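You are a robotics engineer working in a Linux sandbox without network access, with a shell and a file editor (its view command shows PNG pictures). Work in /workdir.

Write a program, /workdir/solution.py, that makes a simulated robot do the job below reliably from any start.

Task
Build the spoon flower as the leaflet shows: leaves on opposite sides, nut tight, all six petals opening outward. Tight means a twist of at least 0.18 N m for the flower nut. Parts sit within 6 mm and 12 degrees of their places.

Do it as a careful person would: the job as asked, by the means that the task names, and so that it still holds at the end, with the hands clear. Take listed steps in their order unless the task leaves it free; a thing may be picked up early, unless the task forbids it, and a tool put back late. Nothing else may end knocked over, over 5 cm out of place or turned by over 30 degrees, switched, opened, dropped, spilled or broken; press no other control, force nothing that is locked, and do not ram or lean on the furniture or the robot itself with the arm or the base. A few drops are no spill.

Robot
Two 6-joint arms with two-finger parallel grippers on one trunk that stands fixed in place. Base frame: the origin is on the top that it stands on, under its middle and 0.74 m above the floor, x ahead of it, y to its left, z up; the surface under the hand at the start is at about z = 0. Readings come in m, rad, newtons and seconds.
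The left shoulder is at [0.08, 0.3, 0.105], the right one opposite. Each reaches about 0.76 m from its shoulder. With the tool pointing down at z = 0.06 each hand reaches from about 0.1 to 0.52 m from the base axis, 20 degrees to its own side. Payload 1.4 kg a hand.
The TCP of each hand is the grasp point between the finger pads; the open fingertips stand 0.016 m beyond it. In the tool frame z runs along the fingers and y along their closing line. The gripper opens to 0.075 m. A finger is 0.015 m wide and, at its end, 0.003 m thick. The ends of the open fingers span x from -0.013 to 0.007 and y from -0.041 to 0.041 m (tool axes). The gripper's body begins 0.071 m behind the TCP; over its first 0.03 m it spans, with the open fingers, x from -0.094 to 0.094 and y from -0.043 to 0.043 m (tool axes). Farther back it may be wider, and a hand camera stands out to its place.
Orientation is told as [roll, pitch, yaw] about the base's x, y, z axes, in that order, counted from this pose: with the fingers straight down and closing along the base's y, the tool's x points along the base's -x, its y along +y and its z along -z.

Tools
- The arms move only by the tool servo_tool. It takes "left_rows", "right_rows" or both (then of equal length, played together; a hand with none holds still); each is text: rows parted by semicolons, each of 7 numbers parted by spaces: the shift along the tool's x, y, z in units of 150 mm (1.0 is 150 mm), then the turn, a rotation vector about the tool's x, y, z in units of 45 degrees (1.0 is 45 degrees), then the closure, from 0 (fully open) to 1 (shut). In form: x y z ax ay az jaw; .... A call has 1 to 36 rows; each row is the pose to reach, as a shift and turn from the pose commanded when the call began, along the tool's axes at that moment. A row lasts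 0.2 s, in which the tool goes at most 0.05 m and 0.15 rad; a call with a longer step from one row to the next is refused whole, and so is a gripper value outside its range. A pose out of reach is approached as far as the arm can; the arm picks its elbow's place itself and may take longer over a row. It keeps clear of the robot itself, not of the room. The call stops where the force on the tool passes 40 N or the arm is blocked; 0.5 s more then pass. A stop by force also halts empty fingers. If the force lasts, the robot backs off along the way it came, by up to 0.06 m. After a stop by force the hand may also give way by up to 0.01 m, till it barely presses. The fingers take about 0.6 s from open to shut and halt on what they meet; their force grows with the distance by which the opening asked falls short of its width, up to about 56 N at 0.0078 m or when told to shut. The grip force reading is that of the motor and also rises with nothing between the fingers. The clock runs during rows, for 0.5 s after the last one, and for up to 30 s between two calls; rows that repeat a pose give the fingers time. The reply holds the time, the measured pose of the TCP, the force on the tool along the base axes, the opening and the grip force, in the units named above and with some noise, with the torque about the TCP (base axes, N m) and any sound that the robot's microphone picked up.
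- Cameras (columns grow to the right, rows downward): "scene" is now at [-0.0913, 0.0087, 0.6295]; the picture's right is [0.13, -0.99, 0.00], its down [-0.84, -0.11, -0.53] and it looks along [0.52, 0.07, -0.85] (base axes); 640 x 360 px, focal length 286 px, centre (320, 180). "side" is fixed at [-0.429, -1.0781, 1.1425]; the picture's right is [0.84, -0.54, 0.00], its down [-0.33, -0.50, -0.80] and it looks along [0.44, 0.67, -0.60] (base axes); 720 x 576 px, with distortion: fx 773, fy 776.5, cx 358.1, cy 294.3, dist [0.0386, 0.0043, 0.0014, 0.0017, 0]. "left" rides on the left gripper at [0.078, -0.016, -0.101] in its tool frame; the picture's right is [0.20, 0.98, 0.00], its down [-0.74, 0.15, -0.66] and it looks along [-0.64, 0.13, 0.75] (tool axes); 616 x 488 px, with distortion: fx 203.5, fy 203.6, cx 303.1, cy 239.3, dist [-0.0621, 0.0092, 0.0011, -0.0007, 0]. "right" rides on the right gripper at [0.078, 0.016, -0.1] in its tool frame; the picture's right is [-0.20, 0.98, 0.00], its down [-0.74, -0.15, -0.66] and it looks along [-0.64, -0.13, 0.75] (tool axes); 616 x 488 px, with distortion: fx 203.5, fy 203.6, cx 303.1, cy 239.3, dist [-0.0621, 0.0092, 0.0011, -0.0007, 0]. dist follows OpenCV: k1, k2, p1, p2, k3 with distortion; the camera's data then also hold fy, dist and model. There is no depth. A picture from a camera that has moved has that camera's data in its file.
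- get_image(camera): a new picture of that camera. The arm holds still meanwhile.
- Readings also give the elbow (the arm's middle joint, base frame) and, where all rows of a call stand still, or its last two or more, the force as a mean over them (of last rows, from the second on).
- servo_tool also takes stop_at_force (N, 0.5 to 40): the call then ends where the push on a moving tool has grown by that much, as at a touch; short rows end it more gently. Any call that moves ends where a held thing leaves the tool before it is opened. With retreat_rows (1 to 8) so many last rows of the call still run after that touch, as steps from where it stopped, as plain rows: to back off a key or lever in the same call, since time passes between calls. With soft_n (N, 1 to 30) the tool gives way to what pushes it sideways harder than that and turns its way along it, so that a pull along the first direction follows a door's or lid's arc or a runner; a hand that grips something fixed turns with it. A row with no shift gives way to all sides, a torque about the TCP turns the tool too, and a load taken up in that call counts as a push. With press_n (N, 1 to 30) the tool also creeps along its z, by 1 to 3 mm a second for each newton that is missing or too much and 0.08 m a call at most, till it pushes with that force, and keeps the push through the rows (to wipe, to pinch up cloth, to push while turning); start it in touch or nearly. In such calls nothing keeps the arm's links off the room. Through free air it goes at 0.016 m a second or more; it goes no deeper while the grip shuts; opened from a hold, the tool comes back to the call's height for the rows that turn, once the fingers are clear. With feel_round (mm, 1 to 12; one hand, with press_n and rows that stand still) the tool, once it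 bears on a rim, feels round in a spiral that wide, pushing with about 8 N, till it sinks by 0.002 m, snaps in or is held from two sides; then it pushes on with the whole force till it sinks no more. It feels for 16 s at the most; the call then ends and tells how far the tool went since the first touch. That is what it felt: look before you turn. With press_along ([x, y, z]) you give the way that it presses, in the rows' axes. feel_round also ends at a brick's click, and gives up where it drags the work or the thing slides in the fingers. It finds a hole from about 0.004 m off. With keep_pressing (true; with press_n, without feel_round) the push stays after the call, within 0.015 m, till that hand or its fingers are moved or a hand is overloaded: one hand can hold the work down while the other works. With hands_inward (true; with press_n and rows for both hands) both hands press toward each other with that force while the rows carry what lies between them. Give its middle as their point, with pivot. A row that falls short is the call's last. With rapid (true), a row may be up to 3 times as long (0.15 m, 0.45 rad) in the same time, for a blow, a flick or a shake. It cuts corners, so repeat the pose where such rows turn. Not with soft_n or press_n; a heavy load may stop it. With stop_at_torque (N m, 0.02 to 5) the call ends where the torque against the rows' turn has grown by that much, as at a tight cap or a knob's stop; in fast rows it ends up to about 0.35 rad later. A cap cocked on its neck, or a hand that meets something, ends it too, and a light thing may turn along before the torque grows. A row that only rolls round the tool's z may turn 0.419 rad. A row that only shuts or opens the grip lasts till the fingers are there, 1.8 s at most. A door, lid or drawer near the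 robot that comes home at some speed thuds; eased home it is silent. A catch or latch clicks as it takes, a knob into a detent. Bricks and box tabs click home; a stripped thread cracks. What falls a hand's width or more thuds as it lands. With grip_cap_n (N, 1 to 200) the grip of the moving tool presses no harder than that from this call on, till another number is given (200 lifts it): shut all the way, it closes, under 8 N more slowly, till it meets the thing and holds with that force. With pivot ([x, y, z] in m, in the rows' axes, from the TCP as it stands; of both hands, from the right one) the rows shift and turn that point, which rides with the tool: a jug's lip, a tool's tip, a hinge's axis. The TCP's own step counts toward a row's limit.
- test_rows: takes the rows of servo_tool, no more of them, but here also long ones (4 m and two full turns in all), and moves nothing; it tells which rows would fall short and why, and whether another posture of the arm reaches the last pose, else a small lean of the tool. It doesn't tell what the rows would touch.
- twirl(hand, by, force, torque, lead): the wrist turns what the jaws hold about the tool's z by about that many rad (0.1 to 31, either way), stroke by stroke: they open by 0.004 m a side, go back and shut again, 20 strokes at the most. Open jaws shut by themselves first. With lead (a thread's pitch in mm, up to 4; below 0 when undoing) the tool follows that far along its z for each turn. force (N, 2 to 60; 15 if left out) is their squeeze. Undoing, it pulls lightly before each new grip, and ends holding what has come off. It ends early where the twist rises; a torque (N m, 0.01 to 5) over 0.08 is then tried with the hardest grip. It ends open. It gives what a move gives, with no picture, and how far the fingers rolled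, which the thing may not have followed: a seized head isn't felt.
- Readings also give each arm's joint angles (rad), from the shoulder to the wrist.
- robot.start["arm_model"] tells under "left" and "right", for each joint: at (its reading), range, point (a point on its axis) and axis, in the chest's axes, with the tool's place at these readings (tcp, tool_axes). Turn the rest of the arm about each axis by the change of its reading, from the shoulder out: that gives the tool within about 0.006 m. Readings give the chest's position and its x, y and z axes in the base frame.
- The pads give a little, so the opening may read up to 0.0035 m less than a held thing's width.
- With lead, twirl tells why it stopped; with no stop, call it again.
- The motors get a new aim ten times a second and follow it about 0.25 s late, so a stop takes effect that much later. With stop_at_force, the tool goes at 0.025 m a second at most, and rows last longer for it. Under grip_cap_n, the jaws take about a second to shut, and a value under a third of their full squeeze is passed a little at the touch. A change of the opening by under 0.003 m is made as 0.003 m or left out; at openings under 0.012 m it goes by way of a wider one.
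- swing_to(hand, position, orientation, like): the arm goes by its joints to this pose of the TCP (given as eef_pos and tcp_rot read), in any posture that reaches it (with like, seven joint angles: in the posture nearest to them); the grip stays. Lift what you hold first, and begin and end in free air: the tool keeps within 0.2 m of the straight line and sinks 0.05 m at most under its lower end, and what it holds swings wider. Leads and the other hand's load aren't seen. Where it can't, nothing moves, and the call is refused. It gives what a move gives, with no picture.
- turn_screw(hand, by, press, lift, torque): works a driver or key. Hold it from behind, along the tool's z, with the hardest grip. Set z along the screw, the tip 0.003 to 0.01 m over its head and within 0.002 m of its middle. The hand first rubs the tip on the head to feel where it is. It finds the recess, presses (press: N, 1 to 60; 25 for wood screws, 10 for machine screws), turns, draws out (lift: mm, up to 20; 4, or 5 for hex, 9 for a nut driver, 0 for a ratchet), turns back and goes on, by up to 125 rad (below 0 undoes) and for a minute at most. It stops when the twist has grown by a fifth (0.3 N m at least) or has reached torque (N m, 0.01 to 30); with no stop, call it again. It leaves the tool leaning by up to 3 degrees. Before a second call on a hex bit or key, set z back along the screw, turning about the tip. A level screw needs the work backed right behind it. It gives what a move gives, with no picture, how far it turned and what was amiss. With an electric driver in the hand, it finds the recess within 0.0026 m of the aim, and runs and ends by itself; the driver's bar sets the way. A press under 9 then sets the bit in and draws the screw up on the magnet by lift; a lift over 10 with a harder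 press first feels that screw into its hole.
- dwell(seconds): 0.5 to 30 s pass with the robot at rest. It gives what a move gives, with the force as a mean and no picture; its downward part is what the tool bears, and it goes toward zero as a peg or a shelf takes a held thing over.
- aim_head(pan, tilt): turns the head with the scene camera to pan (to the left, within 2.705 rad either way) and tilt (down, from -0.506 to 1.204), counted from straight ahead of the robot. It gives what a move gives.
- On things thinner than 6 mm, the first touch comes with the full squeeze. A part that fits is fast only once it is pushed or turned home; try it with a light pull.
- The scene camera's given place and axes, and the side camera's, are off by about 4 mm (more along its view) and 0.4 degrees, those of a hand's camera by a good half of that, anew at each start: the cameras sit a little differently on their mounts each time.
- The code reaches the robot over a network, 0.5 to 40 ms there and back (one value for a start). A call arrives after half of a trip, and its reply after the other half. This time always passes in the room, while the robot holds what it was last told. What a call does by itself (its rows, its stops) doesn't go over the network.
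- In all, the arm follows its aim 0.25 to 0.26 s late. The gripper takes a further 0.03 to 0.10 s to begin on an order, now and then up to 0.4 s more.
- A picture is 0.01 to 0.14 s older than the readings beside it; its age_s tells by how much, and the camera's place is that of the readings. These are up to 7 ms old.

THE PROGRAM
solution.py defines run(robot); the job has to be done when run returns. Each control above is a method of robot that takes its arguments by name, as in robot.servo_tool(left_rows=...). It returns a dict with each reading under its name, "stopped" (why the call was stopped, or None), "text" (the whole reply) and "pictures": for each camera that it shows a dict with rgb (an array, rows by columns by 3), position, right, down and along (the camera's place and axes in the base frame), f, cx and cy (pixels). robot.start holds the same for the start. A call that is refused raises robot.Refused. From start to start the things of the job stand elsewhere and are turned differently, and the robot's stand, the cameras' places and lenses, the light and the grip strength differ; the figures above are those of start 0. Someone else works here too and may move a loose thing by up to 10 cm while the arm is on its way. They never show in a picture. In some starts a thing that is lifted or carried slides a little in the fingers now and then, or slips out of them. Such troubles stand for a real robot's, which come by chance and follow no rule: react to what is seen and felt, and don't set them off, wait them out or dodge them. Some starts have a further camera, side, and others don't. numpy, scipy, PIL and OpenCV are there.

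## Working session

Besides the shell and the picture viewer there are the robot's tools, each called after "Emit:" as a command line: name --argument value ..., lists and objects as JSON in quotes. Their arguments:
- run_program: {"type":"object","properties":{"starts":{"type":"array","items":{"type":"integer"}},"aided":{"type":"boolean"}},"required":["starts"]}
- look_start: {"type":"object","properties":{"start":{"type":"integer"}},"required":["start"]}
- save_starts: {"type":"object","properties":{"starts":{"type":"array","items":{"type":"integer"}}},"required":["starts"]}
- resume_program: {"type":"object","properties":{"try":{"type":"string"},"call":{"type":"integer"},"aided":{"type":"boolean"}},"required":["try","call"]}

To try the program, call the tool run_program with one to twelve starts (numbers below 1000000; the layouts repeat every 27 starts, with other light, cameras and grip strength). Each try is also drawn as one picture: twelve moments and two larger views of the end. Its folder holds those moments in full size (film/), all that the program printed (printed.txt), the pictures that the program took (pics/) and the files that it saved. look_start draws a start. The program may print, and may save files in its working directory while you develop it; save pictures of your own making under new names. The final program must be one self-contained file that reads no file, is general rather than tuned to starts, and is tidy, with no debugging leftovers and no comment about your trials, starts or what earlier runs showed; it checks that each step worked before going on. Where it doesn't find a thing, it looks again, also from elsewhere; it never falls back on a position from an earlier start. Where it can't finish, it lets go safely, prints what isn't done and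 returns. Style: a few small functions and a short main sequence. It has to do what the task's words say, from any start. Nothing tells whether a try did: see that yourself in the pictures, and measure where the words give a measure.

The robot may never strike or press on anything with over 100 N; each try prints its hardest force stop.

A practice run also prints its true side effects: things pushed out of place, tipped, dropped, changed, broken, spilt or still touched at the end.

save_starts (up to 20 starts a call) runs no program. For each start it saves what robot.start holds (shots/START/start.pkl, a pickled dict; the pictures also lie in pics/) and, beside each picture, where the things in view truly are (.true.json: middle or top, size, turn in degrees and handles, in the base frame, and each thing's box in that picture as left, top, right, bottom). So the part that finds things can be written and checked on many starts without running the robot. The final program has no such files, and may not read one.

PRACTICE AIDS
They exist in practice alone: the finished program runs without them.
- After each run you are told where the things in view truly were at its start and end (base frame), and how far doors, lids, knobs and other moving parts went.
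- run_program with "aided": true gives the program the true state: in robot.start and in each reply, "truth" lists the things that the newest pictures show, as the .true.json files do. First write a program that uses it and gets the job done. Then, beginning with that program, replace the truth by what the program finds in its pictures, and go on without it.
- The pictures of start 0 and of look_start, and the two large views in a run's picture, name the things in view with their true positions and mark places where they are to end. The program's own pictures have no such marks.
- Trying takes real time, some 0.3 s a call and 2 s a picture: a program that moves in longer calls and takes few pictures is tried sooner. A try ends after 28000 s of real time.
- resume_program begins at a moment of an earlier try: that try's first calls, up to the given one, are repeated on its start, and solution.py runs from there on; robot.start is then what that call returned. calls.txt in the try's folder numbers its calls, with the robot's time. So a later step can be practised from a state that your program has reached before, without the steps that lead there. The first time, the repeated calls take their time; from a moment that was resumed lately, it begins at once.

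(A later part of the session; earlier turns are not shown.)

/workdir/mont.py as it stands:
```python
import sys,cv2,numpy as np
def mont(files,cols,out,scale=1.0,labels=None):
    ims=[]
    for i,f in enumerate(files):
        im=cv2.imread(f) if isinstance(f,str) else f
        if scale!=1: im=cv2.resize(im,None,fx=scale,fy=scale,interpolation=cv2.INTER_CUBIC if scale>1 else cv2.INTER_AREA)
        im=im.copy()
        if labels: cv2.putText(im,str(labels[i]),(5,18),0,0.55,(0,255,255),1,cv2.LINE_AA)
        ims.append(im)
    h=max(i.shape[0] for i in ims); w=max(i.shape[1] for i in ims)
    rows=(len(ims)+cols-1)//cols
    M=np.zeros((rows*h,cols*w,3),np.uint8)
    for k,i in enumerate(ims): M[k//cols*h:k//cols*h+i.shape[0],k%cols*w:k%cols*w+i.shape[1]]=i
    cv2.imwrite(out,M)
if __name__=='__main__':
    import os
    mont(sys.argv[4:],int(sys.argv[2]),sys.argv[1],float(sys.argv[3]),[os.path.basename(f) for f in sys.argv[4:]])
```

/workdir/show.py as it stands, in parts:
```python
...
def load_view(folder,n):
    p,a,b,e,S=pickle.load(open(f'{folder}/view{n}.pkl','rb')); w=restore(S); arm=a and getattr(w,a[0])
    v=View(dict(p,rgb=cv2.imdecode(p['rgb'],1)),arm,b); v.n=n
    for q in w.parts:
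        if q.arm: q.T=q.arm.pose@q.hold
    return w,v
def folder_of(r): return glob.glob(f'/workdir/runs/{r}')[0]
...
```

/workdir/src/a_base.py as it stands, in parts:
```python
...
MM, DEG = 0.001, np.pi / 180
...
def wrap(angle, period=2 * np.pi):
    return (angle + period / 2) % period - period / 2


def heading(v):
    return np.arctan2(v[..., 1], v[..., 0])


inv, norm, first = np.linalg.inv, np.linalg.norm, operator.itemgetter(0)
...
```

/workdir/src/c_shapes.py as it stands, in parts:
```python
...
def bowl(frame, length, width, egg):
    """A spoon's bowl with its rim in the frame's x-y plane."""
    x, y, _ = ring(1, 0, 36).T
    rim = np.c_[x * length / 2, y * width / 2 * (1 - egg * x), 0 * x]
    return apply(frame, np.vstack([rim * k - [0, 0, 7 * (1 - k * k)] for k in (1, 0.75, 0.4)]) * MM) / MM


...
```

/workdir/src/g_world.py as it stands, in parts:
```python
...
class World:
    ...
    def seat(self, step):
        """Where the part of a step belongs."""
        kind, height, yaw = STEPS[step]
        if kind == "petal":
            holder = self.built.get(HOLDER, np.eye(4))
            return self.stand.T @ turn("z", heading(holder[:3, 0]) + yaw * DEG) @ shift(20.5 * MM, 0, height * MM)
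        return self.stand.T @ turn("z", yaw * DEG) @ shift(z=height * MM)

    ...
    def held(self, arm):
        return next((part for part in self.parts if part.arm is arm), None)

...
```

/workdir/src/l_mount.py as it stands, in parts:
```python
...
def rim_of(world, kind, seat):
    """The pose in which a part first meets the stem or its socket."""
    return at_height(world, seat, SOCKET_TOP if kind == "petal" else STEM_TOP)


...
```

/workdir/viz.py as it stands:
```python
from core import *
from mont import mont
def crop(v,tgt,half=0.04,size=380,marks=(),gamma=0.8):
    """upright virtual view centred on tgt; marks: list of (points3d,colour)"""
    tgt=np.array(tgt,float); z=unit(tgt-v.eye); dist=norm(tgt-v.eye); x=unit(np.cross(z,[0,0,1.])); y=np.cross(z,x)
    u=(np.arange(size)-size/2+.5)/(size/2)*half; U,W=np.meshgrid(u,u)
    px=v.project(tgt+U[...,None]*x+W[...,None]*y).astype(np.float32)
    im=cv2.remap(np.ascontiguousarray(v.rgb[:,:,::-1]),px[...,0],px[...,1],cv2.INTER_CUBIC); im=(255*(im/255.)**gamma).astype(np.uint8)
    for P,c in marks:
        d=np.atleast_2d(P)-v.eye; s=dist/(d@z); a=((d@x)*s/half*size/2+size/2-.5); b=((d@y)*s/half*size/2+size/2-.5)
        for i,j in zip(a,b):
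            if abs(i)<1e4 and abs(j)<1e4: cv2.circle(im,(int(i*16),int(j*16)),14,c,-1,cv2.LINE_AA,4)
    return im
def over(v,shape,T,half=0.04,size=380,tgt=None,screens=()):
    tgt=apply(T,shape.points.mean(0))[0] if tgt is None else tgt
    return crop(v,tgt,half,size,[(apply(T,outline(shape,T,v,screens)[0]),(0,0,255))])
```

```bash
cd /workdir; cat runs/046_start25/log.txt | cut -c1-220 | sed 's/  */ /g'; cat /tmp/t9.out
```

```text
 72 c997 v4 P 0 0 hover [0.3 0.8 4.9] down [-0.1 1.3 0.6 0.8 -0. -0.3] lag 5.3 -- 0.4 0.38 hold [-0.9 -0.2 0.2 0.2 -0.7 0.2] yaw -156.0/-156 tilt 1/0.8
 83 c1007 v8 P 0.7 0 hover [ 1. -0.5 5.2] down [ 1.1 1.2 0.6 0.6 -0. -0.2] lag 5.4 -- 0.35 0.34 hold [-1.4 -0.5 0.3 0.6 -0.4 0.2] yaw -156.0/-156 tilt 0/0.6
 95 c1017 v12 P -0.7 0 hover [-1.4 -0.9 6.2] down [-1.4 0.7 2.1 0.9 -0.2 -0.2] lag 6.9 -- 0.39 0.4 hold [-1.1 0.8 -0.4 1.6 -0.5 0.2] yaw -155.0/-156 tilt 1/0.9
 106 c1026 v16 P 0 1 hover [0.4 1.2 5. ] down [-0.2 1.9 1.4 0.6 0.1 -0.3] lag 6.5 -- 0.44 0.41 hold [-0.4 0.7 -0.3 1.8 -1. 0.7] yaw -154.0/-156 tilt 0/0.6
 117 c1035 v20 P 0 -1 hover [ 0.4 -0.9 4.8] down [ 0.5 1.2 0.8 0.6 -0.1 -0. ] lag 6.0 -- 0.47 0.44 hold [-0.7 -0.1 -0.3 2. -1.1 0.8] yaw -154.0/-156 tilt 0/0.6
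 128 c1045 v24 P 1.4 0 hover [1.3 0.2 5.5] down [ 0.7 1.2 0.4 0.6 0. -0.1] lag 5.2 -- 0.38 0.42 hold [ 0.1 0.7 -0.2 2.2 -1.4 0.9] yaw -153.0/-156 tilt 1/0.6
 141 c1055 v28 P -1.4 0 hover [-1.1 -0.7 4.6] down [-1.7 1.5 1.7 0.4 0.3 0. ] lag 6.7 -- 0.49 0.48 hold [-0.7 -0.1 -0.4 2.3 -1.2 1. ] yaw -154.0/-156 tilt 1/0.5
 150 c1063 v32 P 0 2 hover [-0.5 1.5 5.3] down [-1.3 3.5 1.8 0.7 0.4 0. ] lag 6.5 -- 0.4 0.46 hold [-0.6 0.5 -0.5 2.3 -1.2 1.2] yaw -153.0/-156 tilt 1/0.8
 162 c1073 v36 P 0 -2 hover [-0.2 -1.4 5.9] down [-1. 0.4 1.6 1.1 0.4 -0.1] lag 6.4 -- 0.37 0.46 hold [ 0.1 1.2 -0.4 2.4 -1.7 1.2] yaw -153.0/-156 tilt 1/1.1
 173 c1083 v40 P 0 0 hover [ 0.4 -1.2 3. ] down [ 0.6 2.1 1. 0.4 0.1 -0.1] lag 5.6 -- 0.45 0.44 hold [ 0.2 0.7 -0.1 2.5 -1.5 1.4] yaw -153.0/-156 tilt 1/0.4
 182 c1091 v44 P 0.7 0.7 hover [0.6 0.5 5.1] down [1.3 1. 0.1 0.4 0.3 0.1] lag 4.8 -- 0.44 0.46 hold [-0.7 -0.1 -0.3 2.3 -1.2 1.6] yaw -153.0/-156 tilt 1/0.4
 193 c1101 v48 P -0.7 -0.7 hover [-0.6 -0.7 4.5] down [-1.3 -0.5 1.5 0.8 -0. 0.3] lag 6.4 -- 0.39 0.43 hold [-0.2 0.9 -0.5 2.8 -1.7 1.1] yaw -152.0/-155 tilt 1/0.8
 205 c1111 v52 P 0.7 -0.7 hover [ 0.5 -2.1 3.3] down [1.3 0.3 0. 0.3 0.2 0.4] lag 4.6 -- 0.44 0.47 hold [-0.7 0. -0.1 2.5 -1.1 1.2] yaw -153.0/-155 tilt 1/0.4
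 216 c1121 v56 P -0.7 0.7 hover [0.3 0.9 4.8] down [-1.4 2. 1.3 1. 0.3 -0.2] lag 5.9 -- 0.34 0.5 hold [-0.3 0.1 -0.3 2.6 -0.9 1.3] yaw -153.0/-156 tilt 2/1.1
 225 c1129 v60 P 0 0 hover [-0.9 -0.2 4.8] down [-1.3 1.5 1.3 0.5 0.3 0. ] lag 6.0 -- 0.47 0.45 hold [ 0.3 0.8 -0.1 2.5 -1. 1.3] yaw -153.0/-156 tilt 1/0.6
 242 c1140 v64 S 0 0 hover [ 0.2 -0.3 4.9] down [ 1.1 1.7 0.3 0.7 -0.1 0.4] lag 4.9 -- 0.43 0.42 hold [-0.4 0.1 -0.7 2.2 -1. 1.1] yaw -152.0/-155 tilt 1/0.7
 257 c1151 v68 S 1.4 0 hover [ 0.6 -0.2 6.4] down [ 1.3 1.3 -4.4 0.3 -0. 0.2] lag 0.9 IN 0.38 0.41 hold [-0.2 0.9 -0.2 2.1 -0.7 1.3] yaw -153.0/-155 tilt 1/0.3
 276 c1162 v72 S -1.4 0 hover [-0.9 -0.2 5. ] down [-2.2 -1.3 1.3 -0.3 0.2 0.9] lag 6.6 -- 0.46 0.45 hold [-0.4 0.5 0.3 2.5 0.9 1.2] yaw -152.0/-155 tilt 1/0.4
 291 c1172 v76 S 0 2 hover [-0.6 0.8 5.1] down [-2. 3.2 1.8 0.7 0.5 0.5] lag 6.6 -- 0.43 0.41 hold [-0.1 1. 0.5 2.4 2.2 1.6] yaw -153.0/-155 tilt 2/0.9
 309 c1183 v80 S 0 -2 hover [ 0.3 -2.8 4.4] down [-1. -0.7 1.3 0.9 0.6 0.1] lag 6.0 -- 0.44 0.47 hold [-0.2 0.4 0.3 2.3 1.4 2. ] yaw -152.0/-156 tilt 2/1.1
 326 c1194 v84 S 1.4 2 hover [1.1 1.4 6.3] down [ 1.4 0.8 -6.7 0. -0. -0.4] lag -1.2 IN 0.43 0.44 hold [0.3 0.5 0.4 2.5 1.7 2.3] yaw -152.0/-156 tilt 1/0.0
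 341 c1203 v88 S -1.4 -2 hover [-1.5 -1.9 5.3] down [-3. -3.2 1. -0.3 0.8 1. ] lag 5.9 -- 0.44 0.47 hold [0. 0.1 0.6 2.1 3.2 2.8] yaw -151.0/-155 tilt 1/0.8
 355 c1214 v92 S 0 3 hover [-0.2 3. 4.5] down [ 0.2 2.6 1. -0.3 0.2 1.1] lag 6.0 -- 0.38 0.33 hold [-0.5 -0.6 0.9 2.2 4.8 2.9] yaw -151.0/-155 tilt 0/0.3
 372 c1225 v96 S 0 -3 hover [-1.6 -3.7 5.2] down [-1.8 -1.1 1.2 0.7 1.1 0.2] lag 6.2 -- 0.46 0.48 hold [-0.1 -0.9 1.2 2. 5.6 3.7] yaw -151.0/-155 tilt 2/1.3
 387 c1236 v100 S 2.2 0 hover [ 3.3 -0.6 3.9] down [ 1.9 0.6 -0.6 0.1 0.4 0.1] lag 4.0 -- 0.45 0.44 hold [-1.1 -2.4 1.1 2.1 5.6 4.4] yaw -151.0/-156 tilt 2/0.4
 406 c1247 v104 S -2.2 0 hover [-1.8 0.2 5. ] down [-1.9 -0.1 1. 1.1 -0. 0. ] lag 5.9 -- 0.43 0.37 hold [-1.3 -2.9 0.8 2.4 5.7 4.2] yaw -150.0/-156 tilt 1/1.1
 422 c1258 v108 S 1.4 -2 hover [ 1.2 -2.9 5.2] down [ 1.3 -3.1 -3.5 0.6 -0.8 -0.2] lag 1.3 IN 0.31 0.38 hold [-0.8 -1.9 -0.1 3.1 5.2 3.5] yaw -149.0/-156 tilt 2/0.9
 440 c1269 v112 S -1.4 2 hover [0.8 2.3 4.3] down [-0.7 2.6 -0.3 0.2 0.3 0.1] lag 4.8 -- 0.38 0.33 hold [-0.7 -2.2 0.3 3.6 6.3 3.2] yaw -147.0/-156 tilt 4/0.3
0.4951696176887762
0 0.4375 [2.2, 6.0, 24.0, 7.2, 33.2, 6.0, 2.0, 23.9, 53.3, 51.2, 57.0, 37.0, 0.15, 7.5, 2.0, 0.4]
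1 0.5135 [2.13, 6.2, 24.6, 7.6, 32.8, 6.3, 1.8, 24.09, 53.7, 51.25, 57.0, 36.68, 0.13, 7.9, 2.26, 0.1]
2 0.536 [2.13, 6.4, 25.2, 7.6, 32.8, 6.3, 1.8, 23.84, 53.76, 50.77, 57.5, 36.53, 0.13, 8.3, 2.26, 0.05]
3 0.5411 [2.13, 6.4, 25.2, 7.6, 32.8, 6.3, 1.8, 23.84, 53.82, 50.73, 57.83, 36.53, 0.13, 8.3, 2.18, 0.05]
4 0.5423 [2.04, 6.6, 25.2, 7.27, 32.79, 6.2, 1.8, 23.79, 53.89, 50.73, 57.83, 36.53, 0.13, 8.3, 2.18, 0.05]
5 0.5442 [1.93, 6.8, 24.6, 7.27, 32.84, 6.2, 1.8, 23.79, 53.96, 50.73, 57.83, 36.56, 0.13, 8.3, 2.18, 0.05]
6 0.5407 [1.93, 6.8, 24.6, 7.27, 32.84, 6.23, 1.8, 23.79, 53.96, 50.73, 57.83, 36.56, 0.13, 8.3, 2.18, 0.05]
```

```bash
cd /workdir; export OMP_NUM_THREADS=1
cat > t7.py <<'E'
from show import *
f=folder_of(sys.argv[1]); I=[];L=[]; half=float(sys.argv[2]); step=int(sys.argv[3])
for n in map(int,sys.argv[5:]):
    w,v=load_view(f,n); part=w.held(w.left); c=rim_of(w,'petal',w.seat(step))[:3,3]
    I.append(crop(v,c,half,200)); d=v.eye-c; L.append(f'{n} az{wrap(heading(d)-heading(w.seat(step)[:3,0]))/DEG:.0f} el{np.arcsin(d[2]/norm(d))/DEG:.0f}')
mont(I,int(sys.argv[4]),'v/a.png',1,L)
E
python3 t7.py 046_start25 0.013 8 6 0 2 10 22 42 50 1 3 11 23 43 51 62 66 70 82 98 106 63 67 71 83 99 107
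```

```text
(no output)
```

View /workdir/v/a.png

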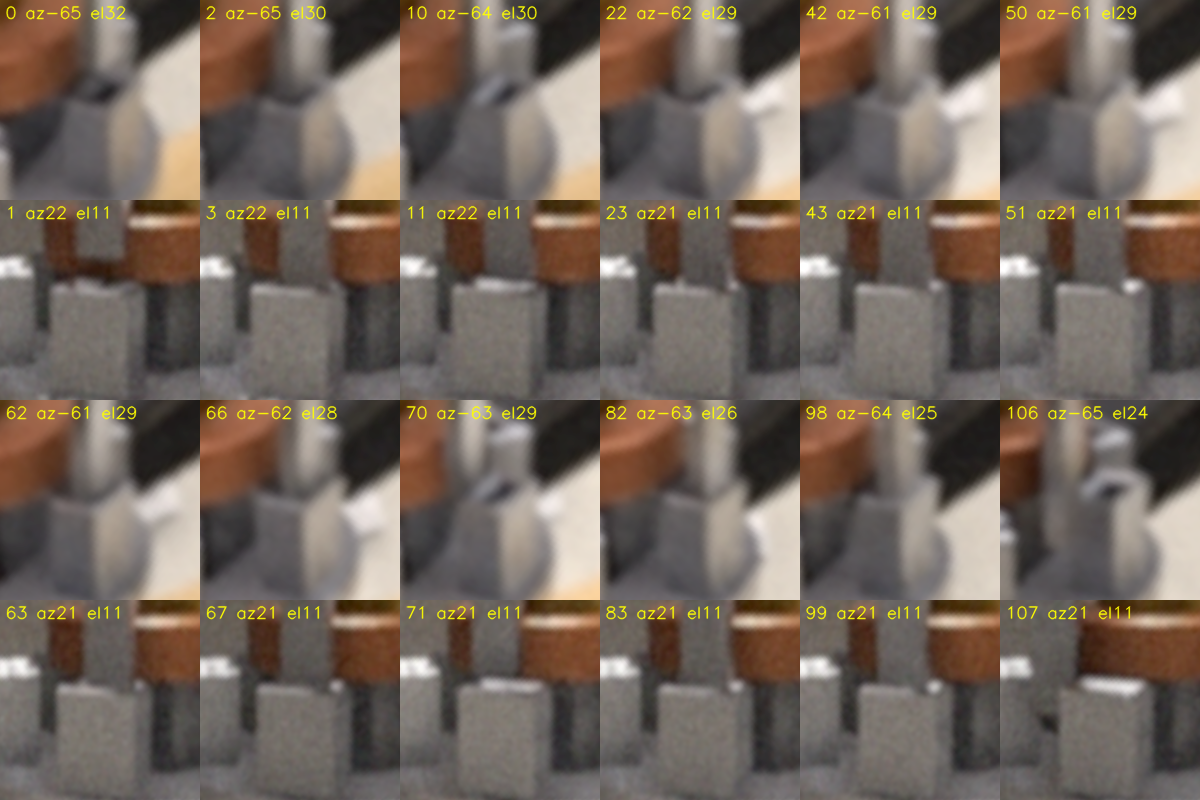

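```bash
cd /workdir; wc -l src/*.py; ls
```

```text
  144 src/a_base.py
   93 src/b_camera.py
  124 src/c_shapes.py
  152 src/d_fit.py
  105 src/e_arm.py
  121 src/f_room.py
  114 src/g_world.py
  133 src/h_grasp.py
  147 src/i_find.py
  210 src/j_survey.py
  190 src/k_pick.py
  226 src/l_mount.py
   52 src/m_main.py
 1811 total
__pycache__
b_camera_sift.py
ba.py
build.py
cal0.pkl
cal25.pkl
core.py
crops.py
data.py
dev.py
dev2.py
dither.pkl
ed.py
err25.pkl
fiterr.py
free0.pkl
free25.pkl
grip_view.py
kin.py
lib0.py
mock.py
mock2.py
mock3.py
mock4.py
mont.py
old
old_views.py
pics
plot.py
pulse.pkl
runs
selfcol.pkl
shapefit.py
shots
show.py
solution.py
src
start0
t1.py
t10.py
t11.py
t12.py
t13.py
t14.py
t15.py
t16.py
t17.py
t18.py
t19.py
t2.py
t20.py
t21.py
t22.py
t23.py
t24.py
t25.py
t26.py
t3.py
t4.py
t5.py
t6.py
t7.py
t8.py
t9.py
truth.py
v
viz.py
x1.py
x2.py
xlib.py
```

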